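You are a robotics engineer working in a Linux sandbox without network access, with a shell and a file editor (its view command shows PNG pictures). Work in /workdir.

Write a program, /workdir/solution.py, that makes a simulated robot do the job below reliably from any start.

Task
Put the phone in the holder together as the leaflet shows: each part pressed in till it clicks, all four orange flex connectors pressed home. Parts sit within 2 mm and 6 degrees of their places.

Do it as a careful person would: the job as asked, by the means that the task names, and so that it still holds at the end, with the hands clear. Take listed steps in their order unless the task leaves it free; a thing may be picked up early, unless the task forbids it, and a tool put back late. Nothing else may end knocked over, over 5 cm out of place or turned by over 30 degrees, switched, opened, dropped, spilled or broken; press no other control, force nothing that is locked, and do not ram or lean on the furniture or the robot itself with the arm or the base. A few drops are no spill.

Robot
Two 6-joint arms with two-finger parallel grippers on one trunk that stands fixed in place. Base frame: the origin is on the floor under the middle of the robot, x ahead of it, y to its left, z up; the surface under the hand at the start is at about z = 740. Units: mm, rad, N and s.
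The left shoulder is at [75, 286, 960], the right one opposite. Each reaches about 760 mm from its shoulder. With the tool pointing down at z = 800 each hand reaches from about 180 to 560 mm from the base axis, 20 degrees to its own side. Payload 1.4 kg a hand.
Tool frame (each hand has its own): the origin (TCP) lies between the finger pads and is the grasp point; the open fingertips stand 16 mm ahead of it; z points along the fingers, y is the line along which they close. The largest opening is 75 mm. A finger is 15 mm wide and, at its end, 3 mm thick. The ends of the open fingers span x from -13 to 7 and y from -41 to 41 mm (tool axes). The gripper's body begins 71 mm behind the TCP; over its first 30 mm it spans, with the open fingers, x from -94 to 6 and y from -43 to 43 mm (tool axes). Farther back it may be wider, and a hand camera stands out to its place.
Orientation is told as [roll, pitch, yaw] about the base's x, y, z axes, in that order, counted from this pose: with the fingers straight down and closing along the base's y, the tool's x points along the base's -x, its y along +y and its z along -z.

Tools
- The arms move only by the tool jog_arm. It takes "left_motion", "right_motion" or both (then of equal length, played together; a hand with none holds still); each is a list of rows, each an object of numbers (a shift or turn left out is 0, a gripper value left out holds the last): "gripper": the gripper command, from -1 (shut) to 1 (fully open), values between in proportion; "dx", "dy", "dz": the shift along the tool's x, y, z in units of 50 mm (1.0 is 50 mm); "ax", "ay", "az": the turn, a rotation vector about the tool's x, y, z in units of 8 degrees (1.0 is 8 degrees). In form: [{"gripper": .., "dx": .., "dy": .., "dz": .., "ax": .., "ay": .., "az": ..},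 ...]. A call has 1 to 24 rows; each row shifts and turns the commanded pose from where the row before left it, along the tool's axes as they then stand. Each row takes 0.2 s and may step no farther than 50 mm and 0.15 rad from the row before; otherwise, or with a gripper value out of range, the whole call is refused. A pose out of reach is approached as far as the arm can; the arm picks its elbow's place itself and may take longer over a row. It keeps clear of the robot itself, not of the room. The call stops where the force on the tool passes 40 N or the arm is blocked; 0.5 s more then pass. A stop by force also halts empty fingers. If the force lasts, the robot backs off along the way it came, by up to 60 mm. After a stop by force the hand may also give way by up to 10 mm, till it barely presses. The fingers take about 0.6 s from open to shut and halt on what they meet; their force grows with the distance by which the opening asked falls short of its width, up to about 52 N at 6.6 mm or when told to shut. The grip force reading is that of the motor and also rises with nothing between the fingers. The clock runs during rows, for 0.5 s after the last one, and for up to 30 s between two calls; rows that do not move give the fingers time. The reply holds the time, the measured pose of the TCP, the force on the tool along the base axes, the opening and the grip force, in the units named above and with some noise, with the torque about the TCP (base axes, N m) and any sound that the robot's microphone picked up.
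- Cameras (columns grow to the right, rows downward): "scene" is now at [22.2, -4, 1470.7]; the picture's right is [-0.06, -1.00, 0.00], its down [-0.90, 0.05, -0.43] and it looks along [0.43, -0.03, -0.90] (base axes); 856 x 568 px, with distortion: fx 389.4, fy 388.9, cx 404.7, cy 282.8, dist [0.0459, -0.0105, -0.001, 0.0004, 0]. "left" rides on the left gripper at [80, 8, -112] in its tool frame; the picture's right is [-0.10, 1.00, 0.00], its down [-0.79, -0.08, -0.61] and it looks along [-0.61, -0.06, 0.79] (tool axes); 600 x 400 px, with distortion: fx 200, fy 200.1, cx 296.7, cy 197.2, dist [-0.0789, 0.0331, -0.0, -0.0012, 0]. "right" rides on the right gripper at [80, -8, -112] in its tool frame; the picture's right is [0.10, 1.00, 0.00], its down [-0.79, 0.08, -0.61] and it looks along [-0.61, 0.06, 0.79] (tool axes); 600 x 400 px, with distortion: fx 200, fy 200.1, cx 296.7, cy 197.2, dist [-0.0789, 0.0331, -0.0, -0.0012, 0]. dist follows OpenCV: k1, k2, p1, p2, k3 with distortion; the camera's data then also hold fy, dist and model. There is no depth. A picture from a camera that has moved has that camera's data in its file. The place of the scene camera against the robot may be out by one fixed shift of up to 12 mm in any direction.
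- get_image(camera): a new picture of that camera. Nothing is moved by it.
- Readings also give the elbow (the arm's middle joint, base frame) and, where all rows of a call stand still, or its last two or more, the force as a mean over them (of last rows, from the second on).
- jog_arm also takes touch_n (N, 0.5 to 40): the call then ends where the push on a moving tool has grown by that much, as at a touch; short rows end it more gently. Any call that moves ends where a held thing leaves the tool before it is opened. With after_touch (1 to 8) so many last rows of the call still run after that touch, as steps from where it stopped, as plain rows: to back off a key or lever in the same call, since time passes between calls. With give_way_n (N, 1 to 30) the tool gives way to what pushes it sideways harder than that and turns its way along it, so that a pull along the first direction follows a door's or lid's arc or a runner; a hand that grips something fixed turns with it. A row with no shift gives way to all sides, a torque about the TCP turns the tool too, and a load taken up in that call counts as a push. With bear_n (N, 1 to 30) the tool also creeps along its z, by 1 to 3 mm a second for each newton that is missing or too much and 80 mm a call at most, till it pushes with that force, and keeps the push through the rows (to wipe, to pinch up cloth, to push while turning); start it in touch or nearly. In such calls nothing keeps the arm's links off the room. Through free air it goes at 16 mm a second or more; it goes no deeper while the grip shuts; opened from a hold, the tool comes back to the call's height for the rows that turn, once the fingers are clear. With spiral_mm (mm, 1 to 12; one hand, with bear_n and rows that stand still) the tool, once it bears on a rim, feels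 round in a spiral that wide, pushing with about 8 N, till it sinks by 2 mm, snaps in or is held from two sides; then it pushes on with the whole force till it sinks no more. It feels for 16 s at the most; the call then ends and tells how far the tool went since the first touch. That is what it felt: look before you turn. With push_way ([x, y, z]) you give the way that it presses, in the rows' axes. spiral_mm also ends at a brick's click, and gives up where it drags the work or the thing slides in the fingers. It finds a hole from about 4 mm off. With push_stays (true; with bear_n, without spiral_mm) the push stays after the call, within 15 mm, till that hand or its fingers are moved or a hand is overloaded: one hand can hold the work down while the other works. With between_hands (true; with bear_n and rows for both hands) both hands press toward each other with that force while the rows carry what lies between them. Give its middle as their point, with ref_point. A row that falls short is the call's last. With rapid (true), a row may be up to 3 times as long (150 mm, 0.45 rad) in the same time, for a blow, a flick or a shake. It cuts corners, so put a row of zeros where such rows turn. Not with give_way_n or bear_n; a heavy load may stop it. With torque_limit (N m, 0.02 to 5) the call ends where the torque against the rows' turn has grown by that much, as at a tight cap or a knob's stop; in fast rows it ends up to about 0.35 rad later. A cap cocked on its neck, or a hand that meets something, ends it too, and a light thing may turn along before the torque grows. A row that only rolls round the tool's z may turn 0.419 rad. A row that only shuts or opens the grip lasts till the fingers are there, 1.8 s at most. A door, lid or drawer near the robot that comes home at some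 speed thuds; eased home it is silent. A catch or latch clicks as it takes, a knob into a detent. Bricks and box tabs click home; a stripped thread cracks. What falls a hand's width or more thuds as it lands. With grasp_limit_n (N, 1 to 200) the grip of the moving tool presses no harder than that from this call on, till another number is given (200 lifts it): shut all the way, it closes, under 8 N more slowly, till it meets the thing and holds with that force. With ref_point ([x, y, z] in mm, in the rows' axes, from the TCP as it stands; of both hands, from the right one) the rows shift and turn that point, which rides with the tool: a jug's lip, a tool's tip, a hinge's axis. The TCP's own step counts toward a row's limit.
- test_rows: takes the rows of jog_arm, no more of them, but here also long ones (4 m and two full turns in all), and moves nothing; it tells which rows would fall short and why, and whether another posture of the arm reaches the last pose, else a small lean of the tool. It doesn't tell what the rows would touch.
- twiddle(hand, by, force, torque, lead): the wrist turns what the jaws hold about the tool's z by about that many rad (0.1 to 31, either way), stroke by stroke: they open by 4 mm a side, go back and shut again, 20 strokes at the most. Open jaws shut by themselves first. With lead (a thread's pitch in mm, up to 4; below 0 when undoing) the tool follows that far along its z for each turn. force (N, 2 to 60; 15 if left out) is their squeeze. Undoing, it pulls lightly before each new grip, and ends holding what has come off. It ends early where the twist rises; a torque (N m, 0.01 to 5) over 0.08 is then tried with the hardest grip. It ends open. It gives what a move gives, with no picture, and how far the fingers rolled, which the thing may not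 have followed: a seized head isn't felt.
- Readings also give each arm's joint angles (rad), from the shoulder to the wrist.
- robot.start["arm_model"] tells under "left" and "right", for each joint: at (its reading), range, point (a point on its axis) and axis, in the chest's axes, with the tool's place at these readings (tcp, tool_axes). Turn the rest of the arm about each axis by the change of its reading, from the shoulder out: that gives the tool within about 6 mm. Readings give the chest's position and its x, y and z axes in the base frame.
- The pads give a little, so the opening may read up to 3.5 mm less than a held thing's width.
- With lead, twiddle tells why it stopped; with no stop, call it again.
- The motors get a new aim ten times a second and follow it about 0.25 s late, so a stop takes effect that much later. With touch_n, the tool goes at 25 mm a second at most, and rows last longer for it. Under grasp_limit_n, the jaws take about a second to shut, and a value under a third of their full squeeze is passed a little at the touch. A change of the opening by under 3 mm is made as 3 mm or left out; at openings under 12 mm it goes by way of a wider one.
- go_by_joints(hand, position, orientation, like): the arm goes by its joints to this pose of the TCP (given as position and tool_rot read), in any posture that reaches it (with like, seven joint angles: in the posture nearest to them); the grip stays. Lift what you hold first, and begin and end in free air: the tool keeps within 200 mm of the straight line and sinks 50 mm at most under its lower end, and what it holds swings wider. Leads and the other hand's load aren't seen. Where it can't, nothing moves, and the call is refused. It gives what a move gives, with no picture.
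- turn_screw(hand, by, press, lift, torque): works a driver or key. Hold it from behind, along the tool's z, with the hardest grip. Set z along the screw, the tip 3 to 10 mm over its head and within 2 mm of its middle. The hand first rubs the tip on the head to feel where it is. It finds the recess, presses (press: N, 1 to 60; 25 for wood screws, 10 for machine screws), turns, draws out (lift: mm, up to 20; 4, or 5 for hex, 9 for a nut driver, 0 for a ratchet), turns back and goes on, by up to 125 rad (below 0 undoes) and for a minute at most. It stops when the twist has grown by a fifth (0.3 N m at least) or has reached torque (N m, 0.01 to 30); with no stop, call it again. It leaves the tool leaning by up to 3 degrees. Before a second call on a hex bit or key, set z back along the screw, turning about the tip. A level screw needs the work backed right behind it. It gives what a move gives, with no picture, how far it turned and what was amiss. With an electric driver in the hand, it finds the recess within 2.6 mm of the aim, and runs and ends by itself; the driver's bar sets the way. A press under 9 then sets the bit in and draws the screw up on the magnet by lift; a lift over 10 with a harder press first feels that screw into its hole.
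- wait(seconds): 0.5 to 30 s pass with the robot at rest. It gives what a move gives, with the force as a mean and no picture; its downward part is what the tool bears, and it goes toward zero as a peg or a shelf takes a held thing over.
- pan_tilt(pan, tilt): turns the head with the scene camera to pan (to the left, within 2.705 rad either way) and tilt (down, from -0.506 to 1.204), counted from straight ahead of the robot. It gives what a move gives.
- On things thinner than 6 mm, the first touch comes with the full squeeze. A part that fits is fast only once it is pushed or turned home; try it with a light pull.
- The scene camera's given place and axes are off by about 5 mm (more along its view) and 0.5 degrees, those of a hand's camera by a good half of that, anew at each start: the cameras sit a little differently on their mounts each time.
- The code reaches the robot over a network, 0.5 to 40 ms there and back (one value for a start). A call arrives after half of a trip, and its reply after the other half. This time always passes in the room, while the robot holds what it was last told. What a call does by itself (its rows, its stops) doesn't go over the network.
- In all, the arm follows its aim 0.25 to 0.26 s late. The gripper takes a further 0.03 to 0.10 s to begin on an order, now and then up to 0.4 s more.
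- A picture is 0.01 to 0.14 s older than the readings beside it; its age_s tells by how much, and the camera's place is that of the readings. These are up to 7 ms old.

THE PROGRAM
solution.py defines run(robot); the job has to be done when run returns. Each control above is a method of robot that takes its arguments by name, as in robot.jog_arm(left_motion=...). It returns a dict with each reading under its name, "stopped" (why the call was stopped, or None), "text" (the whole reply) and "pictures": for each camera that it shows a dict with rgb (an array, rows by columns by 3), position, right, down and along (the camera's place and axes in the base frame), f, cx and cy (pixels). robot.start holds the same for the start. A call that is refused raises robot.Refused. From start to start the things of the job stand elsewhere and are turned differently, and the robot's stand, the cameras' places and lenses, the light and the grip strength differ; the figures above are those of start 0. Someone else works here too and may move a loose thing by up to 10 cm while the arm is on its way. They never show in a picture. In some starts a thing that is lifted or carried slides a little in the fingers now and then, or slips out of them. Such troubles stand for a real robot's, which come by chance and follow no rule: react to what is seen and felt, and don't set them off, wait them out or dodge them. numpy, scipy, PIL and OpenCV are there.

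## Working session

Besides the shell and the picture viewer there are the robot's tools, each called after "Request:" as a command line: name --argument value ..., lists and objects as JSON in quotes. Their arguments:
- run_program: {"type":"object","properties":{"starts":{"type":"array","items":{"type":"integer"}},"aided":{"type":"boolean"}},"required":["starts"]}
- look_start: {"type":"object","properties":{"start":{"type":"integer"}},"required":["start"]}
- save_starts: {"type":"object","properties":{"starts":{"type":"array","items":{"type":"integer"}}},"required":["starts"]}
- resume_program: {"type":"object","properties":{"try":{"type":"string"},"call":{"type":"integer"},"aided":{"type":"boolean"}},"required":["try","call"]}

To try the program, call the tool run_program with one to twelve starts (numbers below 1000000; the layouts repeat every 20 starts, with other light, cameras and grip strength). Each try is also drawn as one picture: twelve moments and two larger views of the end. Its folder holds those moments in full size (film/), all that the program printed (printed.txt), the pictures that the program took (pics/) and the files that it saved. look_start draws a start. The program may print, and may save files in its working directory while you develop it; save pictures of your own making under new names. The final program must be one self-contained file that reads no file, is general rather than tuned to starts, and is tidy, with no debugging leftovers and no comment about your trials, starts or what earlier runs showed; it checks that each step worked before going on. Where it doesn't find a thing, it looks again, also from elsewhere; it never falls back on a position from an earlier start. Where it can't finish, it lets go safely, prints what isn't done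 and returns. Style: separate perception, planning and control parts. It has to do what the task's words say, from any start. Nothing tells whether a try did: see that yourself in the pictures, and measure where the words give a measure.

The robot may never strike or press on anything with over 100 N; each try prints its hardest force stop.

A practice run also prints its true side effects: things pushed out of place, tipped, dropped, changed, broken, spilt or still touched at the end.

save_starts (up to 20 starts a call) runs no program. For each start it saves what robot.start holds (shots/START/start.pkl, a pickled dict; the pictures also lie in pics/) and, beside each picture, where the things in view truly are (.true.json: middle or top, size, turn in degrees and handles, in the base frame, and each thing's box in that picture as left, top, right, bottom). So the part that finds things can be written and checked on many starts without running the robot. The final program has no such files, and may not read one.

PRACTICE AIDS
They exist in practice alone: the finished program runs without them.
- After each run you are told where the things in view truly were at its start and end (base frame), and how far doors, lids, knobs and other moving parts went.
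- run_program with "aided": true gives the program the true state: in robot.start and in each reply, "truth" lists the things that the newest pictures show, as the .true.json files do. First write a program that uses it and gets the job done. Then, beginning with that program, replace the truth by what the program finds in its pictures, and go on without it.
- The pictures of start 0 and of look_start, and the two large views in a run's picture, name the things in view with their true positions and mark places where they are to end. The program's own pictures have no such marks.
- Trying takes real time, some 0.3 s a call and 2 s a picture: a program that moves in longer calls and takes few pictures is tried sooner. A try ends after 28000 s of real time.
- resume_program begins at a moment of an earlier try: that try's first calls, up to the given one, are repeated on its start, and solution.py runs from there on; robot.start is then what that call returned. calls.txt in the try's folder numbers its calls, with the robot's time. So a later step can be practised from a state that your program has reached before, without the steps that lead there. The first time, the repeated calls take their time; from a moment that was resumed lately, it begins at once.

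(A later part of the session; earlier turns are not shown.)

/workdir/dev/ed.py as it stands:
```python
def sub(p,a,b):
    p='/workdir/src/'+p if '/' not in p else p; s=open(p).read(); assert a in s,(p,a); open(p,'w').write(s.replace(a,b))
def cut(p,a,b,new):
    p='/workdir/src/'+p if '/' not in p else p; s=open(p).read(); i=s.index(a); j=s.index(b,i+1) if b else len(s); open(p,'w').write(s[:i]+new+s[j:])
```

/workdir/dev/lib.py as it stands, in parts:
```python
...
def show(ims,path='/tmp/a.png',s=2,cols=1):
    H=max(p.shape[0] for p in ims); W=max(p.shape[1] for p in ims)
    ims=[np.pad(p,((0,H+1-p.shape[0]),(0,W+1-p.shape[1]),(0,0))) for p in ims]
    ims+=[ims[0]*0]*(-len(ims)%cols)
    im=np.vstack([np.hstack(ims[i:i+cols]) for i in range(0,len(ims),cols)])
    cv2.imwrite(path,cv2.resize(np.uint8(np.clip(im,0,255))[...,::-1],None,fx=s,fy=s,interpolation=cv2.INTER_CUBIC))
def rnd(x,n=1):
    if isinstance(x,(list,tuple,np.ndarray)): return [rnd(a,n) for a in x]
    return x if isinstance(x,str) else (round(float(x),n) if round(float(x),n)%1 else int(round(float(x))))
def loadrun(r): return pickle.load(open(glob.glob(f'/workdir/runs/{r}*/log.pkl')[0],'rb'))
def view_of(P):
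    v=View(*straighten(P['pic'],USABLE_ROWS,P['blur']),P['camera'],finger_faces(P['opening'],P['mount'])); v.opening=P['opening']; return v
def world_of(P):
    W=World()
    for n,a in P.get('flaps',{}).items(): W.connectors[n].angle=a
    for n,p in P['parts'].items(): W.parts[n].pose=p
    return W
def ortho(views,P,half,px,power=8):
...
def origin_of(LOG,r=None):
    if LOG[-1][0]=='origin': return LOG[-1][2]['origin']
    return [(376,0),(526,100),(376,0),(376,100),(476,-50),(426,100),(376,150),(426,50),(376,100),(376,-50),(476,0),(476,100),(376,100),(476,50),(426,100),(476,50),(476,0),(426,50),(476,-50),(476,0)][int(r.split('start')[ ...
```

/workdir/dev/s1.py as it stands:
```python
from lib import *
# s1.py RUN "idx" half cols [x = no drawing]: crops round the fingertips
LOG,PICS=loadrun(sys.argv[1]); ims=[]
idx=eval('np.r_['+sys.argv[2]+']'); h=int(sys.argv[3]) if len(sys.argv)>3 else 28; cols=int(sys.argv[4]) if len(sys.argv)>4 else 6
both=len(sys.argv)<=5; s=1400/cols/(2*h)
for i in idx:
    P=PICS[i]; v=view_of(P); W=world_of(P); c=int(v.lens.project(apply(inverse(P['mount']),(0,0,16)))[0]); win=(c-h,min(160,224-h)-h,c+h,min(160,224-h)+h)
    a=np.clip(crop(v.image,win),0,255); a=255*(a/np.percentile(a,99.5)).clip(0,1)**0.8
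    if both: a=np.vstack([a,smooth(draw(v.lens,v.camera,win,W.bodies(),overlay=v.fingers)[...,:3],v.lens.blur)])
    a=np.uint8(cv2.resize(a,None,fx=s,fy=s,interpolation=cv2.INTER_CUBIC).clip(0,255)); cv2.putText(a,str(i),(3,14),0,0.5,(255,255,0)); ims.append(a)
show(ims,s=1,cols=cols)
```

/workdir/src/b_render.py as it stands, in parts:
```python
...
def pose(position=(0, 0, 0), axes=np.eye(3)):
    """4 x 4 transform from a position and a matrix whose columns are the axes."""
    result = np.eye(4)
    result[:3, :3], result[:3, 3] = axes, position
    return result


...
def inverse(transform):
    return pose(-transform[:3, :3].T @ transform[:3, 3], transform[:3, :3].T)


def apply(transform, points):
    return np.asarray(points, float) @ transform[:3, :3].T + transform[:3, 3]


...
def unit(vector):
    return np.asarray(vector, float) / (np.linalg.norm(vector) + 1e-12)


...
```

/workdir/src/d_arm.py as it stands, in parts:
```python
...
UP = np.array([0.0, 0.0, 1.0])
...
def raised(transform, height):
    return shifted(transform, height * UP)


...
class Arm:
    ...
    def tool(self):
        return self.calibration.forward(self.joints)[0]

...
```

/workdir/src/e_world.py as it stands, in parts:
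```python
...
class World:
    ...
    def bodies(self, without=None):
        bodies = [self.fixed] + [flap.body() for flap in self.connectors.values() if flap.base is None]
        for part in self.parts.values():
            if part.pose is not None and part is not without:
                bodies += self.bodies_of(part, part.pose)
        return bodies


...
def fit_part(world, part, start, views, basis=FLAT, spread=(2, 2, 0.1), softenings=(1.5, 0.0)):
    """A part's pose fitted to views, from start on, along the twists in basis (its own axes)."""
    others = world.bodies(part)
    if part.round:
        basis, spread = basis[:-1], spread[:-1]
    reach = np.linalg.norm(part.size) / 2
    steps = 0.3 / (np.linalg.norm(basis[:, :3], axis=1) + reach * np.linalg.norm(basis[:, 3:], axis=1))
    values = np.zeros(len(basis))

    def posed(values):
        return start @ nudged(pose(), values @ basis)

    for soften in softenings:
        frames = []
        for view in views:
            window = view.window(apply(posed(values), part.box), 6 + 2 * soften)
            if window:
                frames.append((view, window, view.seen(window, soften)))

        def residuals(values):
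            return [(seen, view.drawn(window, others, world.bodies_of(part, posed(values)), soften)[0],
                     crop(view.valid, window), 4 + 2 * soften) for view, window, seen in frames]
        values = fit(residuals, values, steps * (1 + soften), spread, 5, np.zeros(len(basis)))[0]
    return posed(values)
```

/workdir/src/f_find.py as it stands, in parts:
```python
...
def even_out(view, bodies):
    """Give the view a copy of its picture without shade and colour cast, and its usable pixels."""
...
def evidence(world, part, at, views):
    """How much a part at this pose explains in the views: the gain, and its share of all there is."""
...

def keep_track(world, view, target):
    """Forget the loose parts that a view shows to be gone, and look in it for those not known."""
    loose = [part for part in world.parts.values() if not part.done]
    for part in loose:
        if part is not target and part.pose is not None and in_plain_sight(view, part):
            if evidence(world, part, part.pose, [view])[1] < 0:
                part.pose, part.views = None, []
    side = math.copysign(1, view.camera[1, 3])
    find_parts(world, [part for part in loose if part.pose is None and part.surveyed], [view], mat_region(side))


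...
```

```bash
cd /workdir; cut -c1-135 runs/020_start121/notes.txt | grep -E "light|earpi|tin s|vibra|earph|port con|grip|held|speaker" | grep -v "search light\|search port" | awk '{k=$0; if ($4=="grip"||$4=="held") {if(show) print; next} print; show=($4=="hover")}' | sed 's/\.0\b//g'
```

```text
64 c40 p13 hover light se [-114.8 275 9.9] [0.4 -0.1 0 0.2] 0.89 T[-0.2 0 0.6] y0 t0/0
68 c43 p13 grip l [1.5 0 -0.1] 5.7 6 lean 0 yaw 4.7 n 3
73 c45 p14 held [0.5 0.7 -0.5 0.1 1 0.3] T[1.8 0.1 0.5] y0 t0/0
83 c52 p16 put light se [0.2 0.5 0] [2 1.1 0.3] 0.82 T[2 1.2 1.6] y0 t0/0 2
90 c55 p17 hover light se [-17.1 76.8 18.1] [-0.1 0 0 -0] 0.71 T[0.1 0.2 0.4] y-0 t0/0
94 c58 p17 grip l [0.3 0 -0] 7.8 9 lean -0.2 yaw 90.2 n 3
96 c60 p18 held [-0.4 0.7 -0.2 -0.3 -0.1 -0.1] T[0.2 -3 0.2] y0 t0/0
114 c70 p20 put light se [-0.3 -0.1 0] [1.5 -2.4 2] 0.75 T[1 -2.8 1.6] y0 t7/0 2
120 c73 p21 hover light se [-18 73.5 18.1] [-0.5 0.1 0 -0.5] 0.69 T[0 -0.5 0.4] y-1 t7/0
124 c76 p21 grip l [-1 0 1.2] 8.1 9 lean 0 yaw -87.8 n 3
126 c78 p22 held [-0.2 0.2 -0.6 0.1 -0.1 0] T[-0.1 -1.8 0.6] y1 t9/0
146 c89 p24 put light se [0.3 0.2 0] [-0.4 -0.2 8.9] 0.74 T[-1 -0.8 1.6] y8 t0/0 2
152 c92 p25 hover light se [-20 75.4 18.1] [-0.6 -0.1 0 -0.6] 0.80 T[0 -0.4 0.4] y-0 t0/0
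156 c95 p25 grip l [-0.1 0 0.4] 8.1 9 lean 0.2 yaw -81.1 n 3
158 c97 p26 held [-0.1 0.3 -0.2 -0.3 -0.1 0.2] T[-0.3 -1.8 0.4] y-0 t2/0
164 c102 p27 put light se [0.4 -0.3 0] [-0.7 -0.2 1.2] 0.69 T[0 -0.8 1.6] y0 t0/0 1
174 c108 p27 press light se True [-4.5 0.4 12.4] [-19.5 74.8 21.7] [-0.2 2 -3.5] n 3
216 c132 p31 hover earpiece [-118.7 222.1 3] [-0.1 0.5 0 0.5] 0.42 T[0.7 -0.1 0.5] y-1 t0/0
223 c136 p31 grip l [-0.3 0 -0.3] 12.2 13 lean -0.4 yaw 86.8 n 4
228 c138 p32 held [-0.1 0.2 -0.5 0.3 -0.5 0.2] T[-0.3 -0.2 0.6] y-0 t1/0
242 c147 p33 NOT THERE earpiece [-0.5 -0.1 0] T[0.9 0.2 1.6] y0 t0/0
261 c155 p36 search earpiece ['earpi'] [20.7 76.7 17.6] T[0.3 -0.3 0.9] y-1 t0/12
273 c161 p36 press earpiece True [0.6 0.9 14.3] [20.3 75.9 23] [-0.3 -0.2 -5.3] n 4
335 c192 p40 hover tin shie [-38.1 244.2 3] [0.4 0.1 0 0.1] 0.91 T[0.1 -0.2 0] y0 t0/0
342 c196 p40 grip l [1.1 0 0.2] 15.1 16 lean -0.3 yaw 13 n 4
346 c198 p41 held [-0.4 -0.9 0.2 0 0.3 -0.3] T[-0.3 0 1.6] y-0 t6/0
356 c205 p42 NOT THERE tin shield [-0.4 0.2 0] T[12.5 2.7 1.9] y89 t5/0
378 c214 p45 search tin shield ['tin s'] [34.4 60.4 19.6] T[-0.4 0.6 0.4] y-1 t5/0
386 c217 p46 hover tin shie [34.2 60.4 19.6] [-0.1 0 0 -0.9] 0.92 T[-0.2 0.6 0.4] y-0 t5/0
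391 c220 p46 grip l [0.4 0 -0.1] 8.8 10 lean -0.3 yaw -1.4 n 3
398 c223 p47 held [0 0.3 -0.1 0.1 -0.3 0.2] T[0.3 -0.2 2.1] y1 t11/0
413 c232 p48 put tin shie [-0.2 -0.1 0] [-1 1.1 1] 0.89 T[-1.5 1.7 1.9] y1 t0/0 1
428 c244 p48 press tin shie False [-5.8 0.3 26.9] [19.6 54.3 23.1] [-0.5 2.7 -6.5] n 8
432 c247 p49 put tin shie [-1 1.1 1] [0.4 0.1 -1] 0.91 T[0.5 0.7 1.9] y-0 t0/0 1
441 c252 p49 press tin shie True [2.4 -0.3 8.8] [20.9 52.6 23.6] [0 1.6 -3.1] n 2
647 c364 p70 hover vibratio [-111.1 -287.7 9.9] [0.8 -0.6 0 0] 0.40 T[-0.9 0.7 0.6] y0 t0/0
652 c367 p70 grip l [2.3 0 0.9] 9.1 9.8 lean -0.6 yaw -29.4 n 3
657 c369 p71 held [0.2 0.8 0 -0.1 -0.2 -0.1] T[-0.3 0.3 1.2] y0 t3/0
674 c379 p72 put vibratio [-0.7 -0.5 0] [0.8 -0.3 0] 0.47 T[-0.4 0.3 1.6] y32 t0/0 1
689 c388 p73 press vibratio True [-1.2 0.8 12.8] [33.6 -59.3 25.1] [0.1 0.7 -3.4] n 3
696 c391 p74 hover earphone [-111 -241 3] [0.1 0 0 -0.6] 0.76 T[0 0 0] y1 t0/0
708 c397 p74 grip l [2.7 0 -0.6] 6 6 lean -0.6 yaw -104.4 n 6
712 c399 p75 held [-0.6 0.1 -0.2 -0.3 -0.2 0.4] T[0.7 -2.2 3.7] y-0 t1/1
728 c408 p76 put earphone [0.3 0.4 0] [-0.1 0.9 -0.6] 0.83 T[0.4 0.2 1.1] y-1 t0/0 1
751 c423 p77 press earphone False [-9.4 3.8 26.2] [24.7 -70.1 26.6] [1.1 1.6 -9.2] n 8
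754 c426 p78 put earphone [-0.1 0.9 -0.6] [0.5 -0.1 0.6] 0.63 T[0.4 0.2 1.1] y0 t0/0 1
771 c438 p78 press earphone False [-4.7 0.8 27.7] [26 -71 24.9] [0.4 2.3 -7.5] n 8
774 c441 p79 put earphone [0.5 -0.1 0.6] [0.3 -0.3 2.1] 0.61 T[0.4 0.2 1.1] y1 t0/0 1
777 c443 p80 hover earphone [21.9 -72.2 18.1] [0.1 0.3 0 -0.4] 0.60 T[0.1 0.2 -0.1] y-1 t0/0
784 c447 p80 grip l [-0.2 0 0.6] 10.9 12 lean -0.4 yaw 2 n 4
786 c449 p81 held [0 0.2 0.1 0 0.1 0] T[-0.9 -0.1 -0.5] y-1 t1/1
798 c457 p82 put earphone [0.4 0.3 0] [-0.6 -0.3 -0.5] 0.59 T[-0.6 0.2 1.1] y-1 t0/0 1
812 c468 p82 press earphone False [-6.3 2.7 26.1] [25.7 -71.8 25.7] [1.8 1.8 -7.7] n 8
820 c473 p84 put earphone [-0.6 -0.3 -0.5] [-1.2 0.5 0.5] 0.83 T[0.4 -0.8 0.1] y0 t0/0 2
838 c481 p85 press earphone True [3.5 -1.4 7.7] [25.7 -70.9 26.9] [0.1 -0.2 -4] n 2
951 c558 p93 press port con False [-6.6 4.2 27.5] [7.5 -57.6 27.3] [-1.8 1 -10.1] n 9
954 c561 p94 flap port con 0 T?
1077 c627 p103 hover speaker  [43.4 -287.2 9.9] [1.4 0 0 -0.1] 0.87 T[-1.4 0.2 -0.4] y0 t0/0
1082 c630 p103 grip r [-1.4 0 -1] 33.5 34 lean -0.6 yaw -4.1 n 3
1087 c632 p104 held [-0.2 -0.4 -0.1 -0.2 -0.5 0.3] T[-0.8 0.2 2.1] y-0 t3/0
1102 c641 p105 put speaker  [-0.6 -0.8 0] [-1.1 -1.9 -0.3] 0.81 T[-1 -2 0.5] y-1 t0/0 1
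1104 c643 p106 hover speaker  [-1.2 -67 22.2] [-0.1 -0.1 0 -0.2] 0.79 T[0.2 0 -0.7] y-0 t0/0
1108 c646 p106 grip r [0.4 0 0.4] 33.8 34 lean -0.6 yaw -0.9 n 3
1111 c648 p107 held [0.1 -0.1 0.3 0.1 -0.1 -0.1] T[0.1 0.5 -0.3] y2 t1/0
1122 c655 p108 put speaker  [-0.6 -0.3 0] [0.7 0.2 1.5] 0.79 T[0 0 0.5] y2 t0/0 1
1132 c662 p108 press speaker  True [-10 -5.7 17.8] [5.4 -64.9 30.6] [0.4 -2.3 -8.1] n 5
1178 c688 p111 FINAL unseen [] vibra [0.6 0.3 0.6] y29 t0
```

```bash
cd /workdir/dev; python - <<'E'
from lib import *
LOG,PICS=loadrun('020_start180')
ims=[]
for k in (13,14,15):
    P=PICS[k]; v=view_of(P); at=P['parts']['vibration motor']
    ims.append(ortho([v],raised(at,3),(9,9),0.06))
show(ims,s=1,cols=3)
LOG,PICS=loadrun('020_start121')
out=[];last=None
for i,(n,kw,o) in enumerate(LOG):
    for t in o.get('truth') or []:
        if t['name']=='vibration motor':
            cur=(t['yaw']+90,t['tilt'],round(t['centre'][2]-740))
            if cur!=last: out.append(f'c{i+1}:{cur[0]:.0f},t{cur[1]},z{cur[2]}')
            last=cur
print(out)
E
```

```text
['c6:0,t0,z12', 'c367:0,t3,z12', 'c368:0,t3,z29', 'c370:0,t3,z22', 'c371:0,t3,z21', 'c372:0,t3,z24', 'c373:0,t3,z22', 'c374:0,t3,z23', 'c375:0,t3,z22', 'c376:32,t0,z20', 'c384:32,t7,z19', 'c385:29,t0,z20', 'c387:29,t1,z20', 'c388:29,t1,z19', 'c389:29,t0,z19', 'c422:29,t0,z18', 'c423:30,t0,z18', 'c424:29,t0,z19', 'c437:29,t0,z18', 'c439:29,t0,z19', 'c468:29,t0,z18', 'c469:29,t0,z19']
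```

View /tmp/a.png

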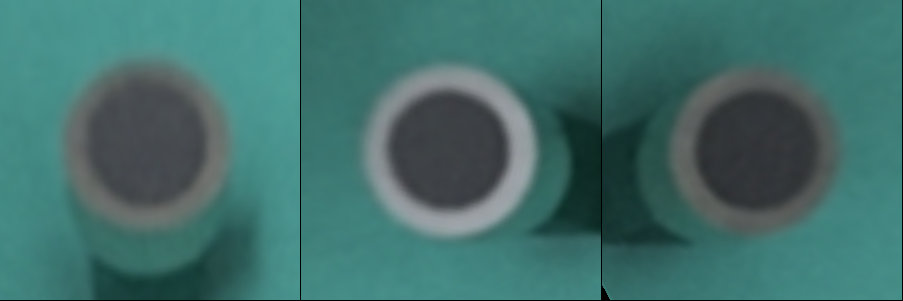

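```bash
cd /workdir/dev; cat > tc.py <<'E'
from lib import *
# tc.py RUN part "calls": truth of a part beside the reading
LOG,PICS=loadrun(sys.argv[1]); O=np.r_[origin_of(LOG),740]
for i in eval('np.r_['+sys.argv[3]+']'):
    n,kw,o=LOG[i-1]; T=[t for t in o.get('truth') or [] if t['name'].startswith(sys.argv[2])]
    t=f"{rnd(np.array(T[0]['centre'])-O)} y{T[0]['yaw']+90:.0f} t{T[0]['tilt']}" if T else ''
    if n=='jog_arm':
        s='left' if 'left_motion' in kw else 'right'; g=[r['gripper'] for r in kw[s+'_motion'] if 'gripper' in r]
        print(i,len(kw[s+'_motion']),rnd((np.array(g)+1)*37.5),rnd(np.array(o[s+'_position'])-O),rnd(o[s+'_force'],0),o[s+'_gripper_width'],o[s+'_gripper_force'],t,o.get('heard') or '')
    else: print(i,n,t)
E
python tc.py 020_start121 light "40:48,56:63"; python tc.py 020_start121 tin "195:205"; python s1.py 020_start121 "13,14,17,18,22,41" 24 6
```

```text
40 get_image [-115, 275, 12] y5 t0
41 6 [15] [-113.7, 275.1, 27.6] [0, 1, 2] 15.1 0.0 [-115, 275, 12] y5 t0 
42 1 [] [-113.3, 275.4, 25.6] [-1, 0, 3] 15.1 0.2 [-115, 275, 12] y5 t0 
43 1 [0] [-114.1, 275.3, 24.9] [-1, 0, 2] 5.7 16.0 [-114, 275, 12] y5 t0 
44 19 [] [-16.8, 74.6, 41] [-10, 2, 2] 5.5 15.8 [-16, 77, 28] y0 t0 
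45 get_image [-16, 77, 27] y0 t0
46 6 [] [-17.9, 74.3, 35.8] [3, 1, 0] 5.5 15.5 [-17, 77, 22] y0 t1 
47 1 [13] [-18.2, 74.3, 34.7] [5, 0, 0] 12.5 0.1 [-17, 77, 20] y0 t0 
56 6 [18] [-15.6, 74.4, 36.5] [-1, 2, 2] 17.7 0.1 [-17, 77, 20] y0 t0 
57 1 [] [-15.7, 74.5, 34.8] [-1, 0, 5] 17.7 0.0 [-17, 77, 20] y0 t0 
58 1 [0] [-15.2, 74.5, 34.6] [3, 1, 5] 7.8 29.5 [-16, 75, 20] y1 t0 
59 8 [] [-17, 73, 40.1] [2, -1, 1] 7.8 29.0 [-18, 73, 25] y0 t0 
60 get_image [-18, 73, 25] y0 t0
61 6 [] [-17.7, 72.9, 35.6] [-2, 1, 2] 7.8 29.7 [-19, 73, 21] y0 t0 
62 8 [] [-17, 72.4, 36.5] [0, 1, 2] 7.8 29.4 [-18, 72, 21] y0 t1 
195 1 [] [-38.9, 243.8, 19.5] [0, 1, 6] 26.0 0.0 [-38, 244, 4] y13 t0 
196 1 [0] [-38.2, 244.9, 19.5] [-6, 0, 4] 15.1 13.9 [-38, 245, 6] y13 t6 
197 19 [] [21.8, 55.2, 44.6] [0, 0, 2] 15.1 13.4 [23, 57, 30] y-1 t6 
198 get_image [23, 57, 30] y-1 t6
199 6 [] [20.3, 56, 36.6] [-3, 1, 2] 15.1 14.2 [22, 58, 22] y-1 t6 
200 8 [] [19.7, 57.8, 37.2] [-1, 1, 2] 15.1 13.7 [21, 61, 23] y0 t6 
201 8 [] [19.4, 56.8, 37.3] [-7, 2, 2] 15.1 14.3 [21, 60, 23] y0 t6 
202 1 [20] [20.1, 56.8, 36.9] [1, 0, 2] 20.0 0.1 [34, 61, 21] y268 t5 
203 8 [] [19.5, 57.4, 48.7] [6, -1, 0] 20.0 0.1 [34, 61, 21] y268 t5 
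204 1 [30] [19.7, 57.6, 48.7] [4, 0, -1] 30.2 0.1 [34, 61, 21] y268 t5 
```

View /tmp/a.png

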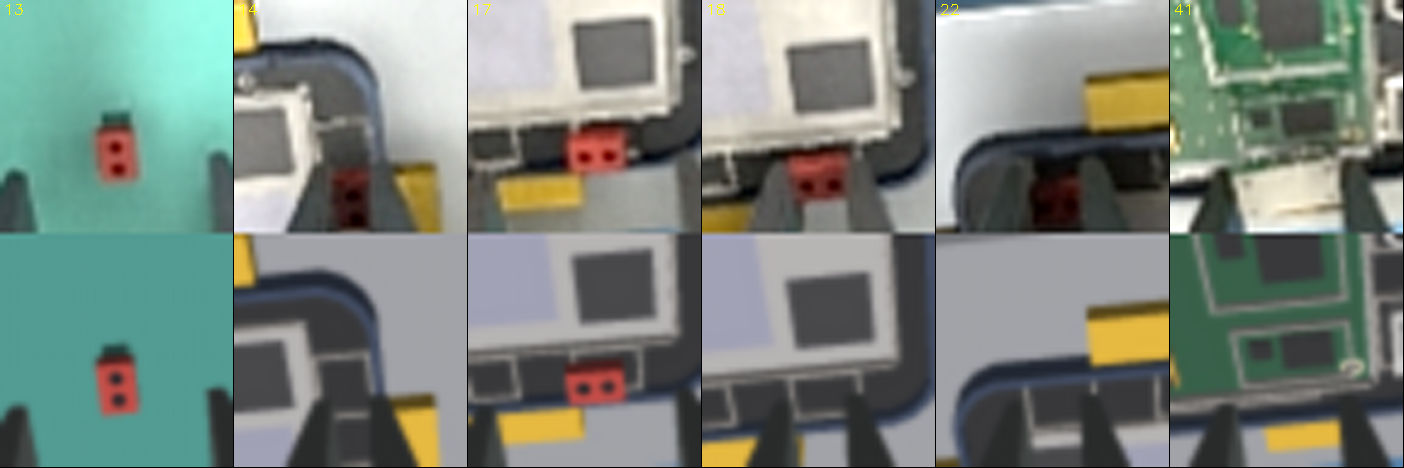

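```bash
cd /workdir/dev; python tc.py 020_start121 earph "411:424,430:439,476:482"; python tc.py 020_start121 tin "235:245"; python tc.py 019_start101 selfie "73:83"
```

```text
411 5 [] [16.4, -73.9, 51.6] [-2, 2, 0] 0.0 0.1 [22, -72, 20] y-1 t0 
412 get_image [22, -72, 20] y-1 t0
413 6 [] [19, -76.5, 46.8] [0, 1, 1] 0.0 0.1 [22, -72, 20] y-1 t0 
414 8 [] [19.9, -77.2, 43.9] [-9, 7, 1] 0.0 0.1 [22, -72, 20] y-1 t0 
415 8 [] [16.3, -74.7, 43] [-4, 4, 2] 0.0 0.0 [21, -72, 20] y-1 t0 
416 2 [] [16.8, -75.2, 39.8] [-5, 2, 6] 0.0 0.1 [22, -72, 20] y0 t1 
417 2 [] [17.3, -74.4, 37.9] [4, -2, 10] 0.0 0.0 [22, -72, 19] y-1 t12 
418 2 [] [17.2, -74.3, 37.2] [-8, 5, 11] 0.0 0.0 [23, -72, 19] y-1 t12 
419 2 [] [17.3, -73.6, 36.4] [0, -1, 16] 0.0 0.1 [23, -72, 19] y-1 t13 
420 2 [] [17.4, -73.4, 35.6] [-2, 0, 18] 0.0 0.0 [23, -72, 19] y0 t13 
421 2 [] [17.3, -73.3, 34.8] [-3, 0, 21] 0.0 0.1 [23, -73, 19] y0 t13 
422 2 [] [17.4, -73.2, 34.3] [-10, 5, 23] 0.0 0.1 [23, -73, 19] y0 t13 
423 2 [] [17.2, -73.4, 33.5] [-9, 4, 26] 0.0 0.1 [23, -73, 19] y0 t13 
430 8 [] [17.3, -75.8, 41] [-2, 4, 3] 0.0 0.1 [22, -72, 20] y0 t0 
431 2 [] [17.1, -75.5, 39.3] [0, -1, 7] 0.0 0.1 [22, -73, 20] y0 t7 
432 2 [] [17.5, -74.9, 38] [-1, 0, 9] 0.0 0.3 [23, -73, 20] y1 t13 
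433 2 [] [17.2, -75.4, 37.3] [-5, 3, 10] 0.0 0.6 [23, -73, 20] y3 t13 
434 2 [] [17.5, -74.1, 36.3] [-5, 2, 14] 0.0 0.4 [23, -73, 19] y3 t13 
435 2 [] [17.5, -74.1, 35.6] [-8, 4, 17] 0.0 0.5 [23, -73, 19] y3 t13 
436 2 [] [17.5, -74.2, 34.9] [-10, 6, 23] 0.0 0.2 [23, -73, 19] y3 t13 
437 2 [] [17.5, -74.3, 34.2] [-10, 4, 24] 0.0 0.6 [23, -73, 19] y3 t14 
438 2 [] [17.5, -73.8, 33.2] [-5, 1, 28] 0.0 0.0 [23, -73, 19] y2 t14 
476 get_image [22, -73, 19] y0 t0
477 6 [] [15.1, -75.2, 39.5] [6, -4, 1] 0.0 0.0 [22, -73, 19] y0 t0 
478 8 [] [18.1, -76.2, 43.8] [4, -2, 2] 0.0 0.0 [22, -73, 19] y0 t0 
479 8 [] [17.3, -75.1, 42.5] [3, -1, 2] 0.0 0.0 [22, -73, 19] y0 t0 
480 2 [] [16.8, -75.3, 39.8] [-4, 3, 2] 0.0 0.0 [22, -73, 19] y0 t0 
481 2 [] [17.3, -75.3, 38.5] [4, -1, 8] 0.0 0.1 [22, -73, 19] y0 t1 snap
235 8 [] [16.3, 57.6, 40.1] [-11, 3, 0] 0.0 0.1 [20, 60, 21] y180 t0 
236 8 [] [16.8, 57.5, 39.1] [1, 0, 1] 0.0 0.0 [20, 60, 21] y180 t0 
237 2 [] [16.5, 57.7, 37.5] [-8, 3, 6] 0.0 0.0 [21, 60, 21] y180 t1 
238 2 [] [16.7, 58.9, 36.6] [0, 0, 9] 0.0 0.1 [21, 60, 20] y180 t1 
239 2 [] [16.5, 59.1, 35.6] [0, 0, 14] 0.0 0.1 [21, 60, 20] y180 t1 
240 2 [] [16.6, 58.9, 35.3] [-8, 2, 16] 0.0 0.1 [21, 60, 20] y180 t0 
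241 2 [] [16.6, 59.2, 34.2] [-5, 0, 19] 0.0 0.0 [21, 60, 20] y180 t0 
242 2 [] [15.9, 60.1, 33.1] [0, -1, 25] 0.0 0.0 [21, 60, 20] y180 t0 
243 1 [] [16.2, 60, 32.9] [-6, 1, 26] 0.0 0.0 [21, 60, 20] y180 t0 
244 1 [] [16.2, 59.9, 32.6] [-6, 0, 27] 0.0 0.0 [21, 60, 20] y180 t0 
73 1 [0] [-3.6, 73.9, 48.1] [5, -1, 1] 0.0 38.1 [0, 76, 20] y-1 t0 
74 6 [] [1.7, 73.3, 39.8] [-1, 1, 3] 0.0 38.5 [0, 76, 20] y-1 t0 
75 2 [] [1, 73, 37] [2, 0, 6] 0.0 38.7 [0, 76, 20] y-1 t3 
76 2 [] [1.2, 73.7, 35.8] [5, -1, 10] 0.0 38.4 [0, 76, 19] y-1 t7 
77 2 [] [0.9, 73, 35.2] [0, 0, 11] 0.0 38.6 [0, 76, 19] y-1 t8 
78 2 [] [1.1, 74, 34.2] [-8, 2, 14] 0.0 37.8 [0, 76, 19] y0 t8 
79 2 [] [1.1, 73.6, 33.5] [-6, 1, 18] 0.0 38.8 [0, 76, 19] y0 t7 
80 2 [] [0.7, 73.6, 32.9] [-2, 1, 22] 0.0 39.1 [0, 76, 19] y0 t7 
81 2 [] [0.6, 73.5, 32] [0, 0, 25] 0.0 38.5 [0, 75, 19] y0 t6 
82 1 [] [-0.2, 74.1, 31.2] [-2, 1, 27] 0.0 38.6 [0, 76, 18] y0 t7 snap
```

```bash
cd /workdir && python - <<'E'
import sys; sys.path.insert(0,'dev')
from ed import *
sub('e_world.py',"""    if part.round:
        basis, spread = basis[:-1], spread[:-1]
""","""    if part.round:
        basis, spread = basis[basis[:, 5] == 0], np.array(spread)[basis[:, 5] == 0]
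""")
sub('f_find.py','def keep_track(','''def in_hand(world, part, tool, hold, view):
    """A held part's pose in the tool frame, as a view shows it between the fingers."""
    across = hold[1, :3] * (1, 1, 0)
    basis = np.array([np.r_[np.cross(across, UP), 0, 0, 0], np.r_[UP, 0, 0, 0], np.r_[0, 0, 0, across]])
    at = fit_part(world, part, tool @ hold, [view], basis, (1.2, 0.4, 0.06))
    return pose((inverse(tool) @ at)[:3, 3], hold[:3, :3])


def keep_track(''')
E
cd dev; cat > h1.py <<'E'
from lib import *
R=[]
for r in sys.argv[1:]:
    LOG,PICS=loadrun(r); O=np.r_[origin_of(LOG),740]
    for k,P in enumerate(PICS):
        if P.get('hold') is None: continue
        n=P['tag'][1]
        if n not in P['truth']: continue
        W=world_of(P); p=W.parts[n]; v=view_of(P); tool=P['camera']@inverse(P['mount']); h=P['hold']; t=P['truth'][n]
        even_out(v,W.bodies())
        h2=in_hand(W,p,tool,h,v); ax=unit(np.cross(tool[:3,1],UP))
        c=np.array(t['centre'])-O; e=[(c-apply(tool@x,(0,0,p.size[2]/2))) for x in (h,h2)]
        R.append((r[-3:],k,n[:6],e[0]@ax,e[1]@ax,e[0][2],e[1][2],t['tilt'],evidence(W,p,tool@h2,[v])[1]))
A=np.array([x[3:] for x in R]); print(len(A),'mean',A.mean(0).round(2),'sd',A.std(0).round(2))
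for x in R:
    if max(abs(x[3]),abs(x[4]))>1.0 or x[-1]<0.3: print(*rnd(list(x),1))
E
python h1.py 016_start100 016_start111 017_start103 017_start120 019_start101 020_start121; python s1.py 020_start121 "90,92,94,101" 30 4 x
```

```text
91 mean [-2.07 -2.48  1.25  0.98  2.51  0.37] sd [25.39 25.57  1.02  0.91  3.79  0.49]
100 20 earpie 0.1 0 1.4 1.3 1 0.1
100 23 logic  1.3 0.7 0 -0.8 0 0.2
100 33 wide-a -0.2 -1.4 2.3 2.1 5 0.6
100 52 vibrat -1.5 -1.8 2.1 2 1 0.9
100 62 loudsp -0.6 -1.2 0.8 1 0 0.5
111 17 selfie 0 -1.2 1.6 1.4 1 -0.2
111 24 earpie 0.3 -1.2 0.9 0.7 1 -0.7
111 28 logic  1 0.1 1.2 0.8 1 0.2
111 37 wide-a -0.3 -1.2 2.2 2.1 2 0.5
111 46 port b -1.3 -1.2 2.4 1.9 1 0.6
111 49 brass  0.1 1.2 -0.7 -0.6 5 0.9
111 55 vibrat -0.2 -1.7 1.4 1.2 4 0.5
111 64 vibrat -0.8 -1.5 0.4 0.2 1 0.5
111 67 vibrat -1.2 -1 0.1 -0.1 2 0.7
103 18 selfie -0.8 -1.7 1.9 1.9 2 -0.4
103 25 earpie -0.5 -0.1 1.4 1.3 1 0
103 28 logic  -99 -99.8 1.4 1 1 0.2
103 31 tin sh -99.4 -99.9 1.8 1.7 10 -1.6
103 34 copper -98.9 -100.2 1.4 1.1 4 0.8
103 37 wide-a 0.8 -1.3 2.7 2.4 18 0.5
103 46 port b 99.8 99.7 2 1.5 2 0.4
103 49 brass  0.1 -1.8 2.9 2.8 14 0.9
103 52 vibrat -0.4 -1.7 2 1.7 0 0.7
103 55 earpho 99.7 100.9 0.4 0.4 1 0.3
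103 58 loudsp -0.5 -1.6 1.7 1.7 0 0.6
103 67 pouch  -98.2 -99.3 3.1 0.7 0 0.5
120 20 light  0.3 1 0.6 0.7 0 0.5
120 23 selfie 0.2 -0.5 0.8 0.7 0 -0.1
120 26 earpie 1.3 2.2 2.6 2.6 3 -1
120 30 earpie 1.3 0.6 0.7 0.6 2 0.6
120 33 logic  0.9 0.3 1.1 0.3 2 0.1
120 36 tin sh 1 0.7 -0.2 -0.2 1 -1.4
120 45 main c 1.2 0.5 -1.1 -0.8 1 0.7
120 54 vibrat -0.1 -1 1.2 1.1 11 0.7
120 57 earpho 0.4 -0.5 2.4 2.3 0 0
120 60 loudsp -0.8 -1.8 1.3 1.5 0 0.5
101 14 light  0.3 0.2 1.4 1.4 0 0.3
101 17 selfie -0.4 -2.3 2.8 2.6 4 -0.1
101 20 earpie 0.3 0.8 1.7 1.8 4 -0.3
101 30 copper -1.2 -0.5 1.5 1.5 3 0.8
101 33 wide-a -0.8 -1.3 2 1.9 6 0.7
101 42 port b 0.9 0 1 0.5 2 0.2
121 14 light  1.8 0.3 0.5 0.3 0 0.1
121 18 light  -3 0.7 0.2 0.5 0 0.7
121 22 light  1.8 0.4 0.6 0.5 9 0.4
121 26 light  1.8 0.8 0.4 0.3 2 0.6
121 29 selfie 0.9 -1.1 1.9 1.7 3 -0.1
121 32 earpie -0.2 0.4 0.6 0.7 1 -0.8
121 38 logic  1.9 -0.2 3.2 1.6 3 0.1
121 41 tin sh -0.3 -2 1.6 1.4 6 0.9
121 47 tin sh 0.2 -0.1 2.1 2.1 11 0.2
121 54 wide-a -0.3 -1.1 0.9 0.8 4 0.7
121 63 port b 1.8 0.3 0.3 0.1 1 -0.1
121 71 vibrat -0.4 -2.2 1.2 0.5 3 0
121 75 earpho 2.2 2.1 3.6 3.5 1 -0.6
121 96 pouch  1 2.8 5.6 2.5 0 0
121 107 speake 0.1 -1 -0.3 -0.7 1 0.6
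121 110 camera -0.1 1.4 1.1 0.6 1 0.5
```

View /tmp/a.png

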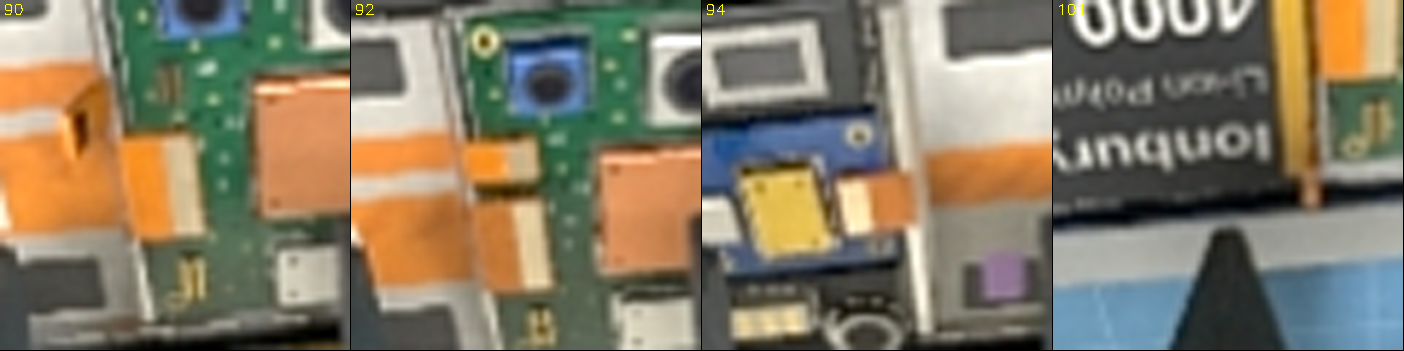

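```bash
cd /workdir/dev; cat > h1.py <<'E'
from lib import *
D=[]
for r in sys.argv[1:]:
    LOG,PICS=loadrun(r); O=np.r_[origin_of(LOG) if r!='017_start103' else (376,100),740]
    for k,P in enumerate(PICS):
        if P.get('hold') is None: continue
        n=P['tag'][1]
        if n not in P['truth']: continue
        W=world_of(P); p=W.parts[n]; v=view_of(P); tool=P['camera']@inverse(P['mount']); h=P['hold']; t=P['truth'][n]
        D.append((W,p,v,tool,h,np.array(t['centre'])-O))
def test(name,f):
    R=[]
    for W,p,v,tool,h,c in D:
        ax=unit(np.cross(tool[:3,1],UP)); e=c-apply(f(W,p,v,tool,h),(0,0,p.size[2]/2)); R.append((e@ax,e[2]-0.45))
    R=np.array(R); print(name,'mean',R.mean(0).round(2),'rms',np.sqrt((R**2).mean(0)).round(2),'n>1.2',(np.abs(R[:,0])>1.2).sum(),'max',np.abs(R).max(0).round(1),flush=True); return R
test('none',lambda W,p,v,tool,h:tool@h)
def mk(up,spread,soft=(1.5,0.0)):
    def f(W,p,v,tool,hold):
        across=hold[1,:3]*(1,1,0); basis=np.array([np.r_[np.cross(across,UP),0,0,0],np.r_[UP,0,0,0],np.r_[0,0,0,across]])[:len(spread)]
        return fit_part(W,p,raised(tool@hold,up),[v],basis,spread,soft)
    return f
for a in ((0.8,(1.0,0.9,0.08)),(0.8,(0.7,0.7,0.08)),(0.8,(0.7,0.7)),(0.8,(0.4,0.4,0.05)),(0.8,(0.5,0.7,0.1),(0.0,)),(0.8,(0.3,0.35,0.1),(1.0,0.0))): test(str(a),mk(*a))
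E
python h1.py 016_start100 016_start111 017_start103 017_start120 019_start101 020_start121
```

```text
none mean [0.14 0.8 ] rms [0.85 1.3 ] n>1.2 14 max [3.  5.1]
(0.8, (1.0, 0.9, 0.08)) mean [ 0.24 -0.25] rms [1.02 0.86] n>1.2 12 max [6.1 2.3]
(0.8, (0.7, 0.7, 0.08)) mean [ 0.22 -0.21] rms [0.95 0.84] n>1.2 8 max [5.6 2.2]
(0.8, (0.7, 0.7)) mean [ 0.26 -0.16] rms [1.04 0.82] n>1.2 11 max [6.8 2.5]
(0.8, (0.4, 0.4, 0.05)) mean [ 0.17 -0.08] rms [0.75 0.84] n>1.2 9 max [2.5 2.6]
(0.8, (0.5, 0.7, 0.1), (0.0,)) mean [ 0.17 -0.16] rms [0.81 0.81] n>1.2 10 max [2.5 2. ]
(0.8, (0.3, 0.35, 0.1), (1.0, 0.0)) mean [ 0.16 -0.1 ] rms [0.78 0.84] n>1.2 8 max [2.8 2.3]
```

```bash
cd /workdir/dev; sed -i '/^for a in/d' h1.py; cat >> h1.py <<'E'
A=test('none',lambda W,p,v,tool,h:tool@h)
for a in ((0.8,(0.7,0.7,0.08)),(0.8,(0.45,0.5,0.06))):
    B=test(str(a),mk(*a)); cor=A[:,0]-B[:,0]
    print([(D[i][1].name[:5],rnd(A[i,0]),rnd(cor[i])) for i in np.argsort(-np.abs(cor))[:18]])
    for k in (0.5,0.7): print(k,np.sqrt(((A[:,0]-k*np.clip(cor,-3,3))**2).mean()).round(2),(np.abs(A[:,0]-k*np.clip(cor,-3,3))>1.2).sum())
E
python h1.py 016_start100 016_start111 017_start103 017_start120 019_start101 020_start121 | tr -d "'"
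```

```text
none mean [0.14 0.8 ] rms [0.85 1.3 ] n>1.2 14 max [3.  5.1]
none mean [0.14 0.8 ] rms [0.85 1.3 ] n>1.2 14 max [3.  5.1]
(0.8, (0.7, 0.7, 0.08)) mean [ 0.22 -0.21] rms [0.95 0.84] n>1.2 8 max [5.6 2.2]
[(pouch, 1, -4.6), (light, -3, -2.5), (camer, -0.1, -1.7), (logic, 1.9, 1.5), (earpi, 1.3, 1.4), (earpi, 0.3, 1.3), (wide-, 0.3, 1.1), (brass, 0.1, -1), (brass, 0.7, 1), (earph, -0.3, -1), (main , -0.5, -1), (coppe, -1.2, -0.9), (selfi, 0.9, 0.9), (port , -1.3, -0.8), (light, 0.3, -0.8), (earpi, -0.2, -0.8), (light, 1.8, 0.8), (pouch, 1.8, 0.8)]
0.5 0.78 10
0.7 0.79 11
(0.8, (0.45, 0.5, 0.06)) mean [ 0.17 -0.11] rms [0.77 0.83] n>1.2 8 max [2.4 2.6]
[(light, -3, -1.6), (logic, 1.9, 1.3), (camer, -0.1, -1.3), (pouch, 1, -1.2), (earph, -0.3, -0.9), (wide-, 0.3, 0.9), (brass, 0.1, -0.9), (coppe, -1.2, -0.8), (selfi, 0.9, 0.7), (brass, 0.7, 0.7), (pouch, 1.8, 0.7), (main , -0.5, -0.7), (earph, 0, -0.7), (earph, -0.9, -0.7), (speak, -0.4, -0.7), (light, 0.3, -0.7), (port , 0.3, -0.6), (light, 0.1, -0.6)]
0.5 0.77 12
0.7 0.76 9
```

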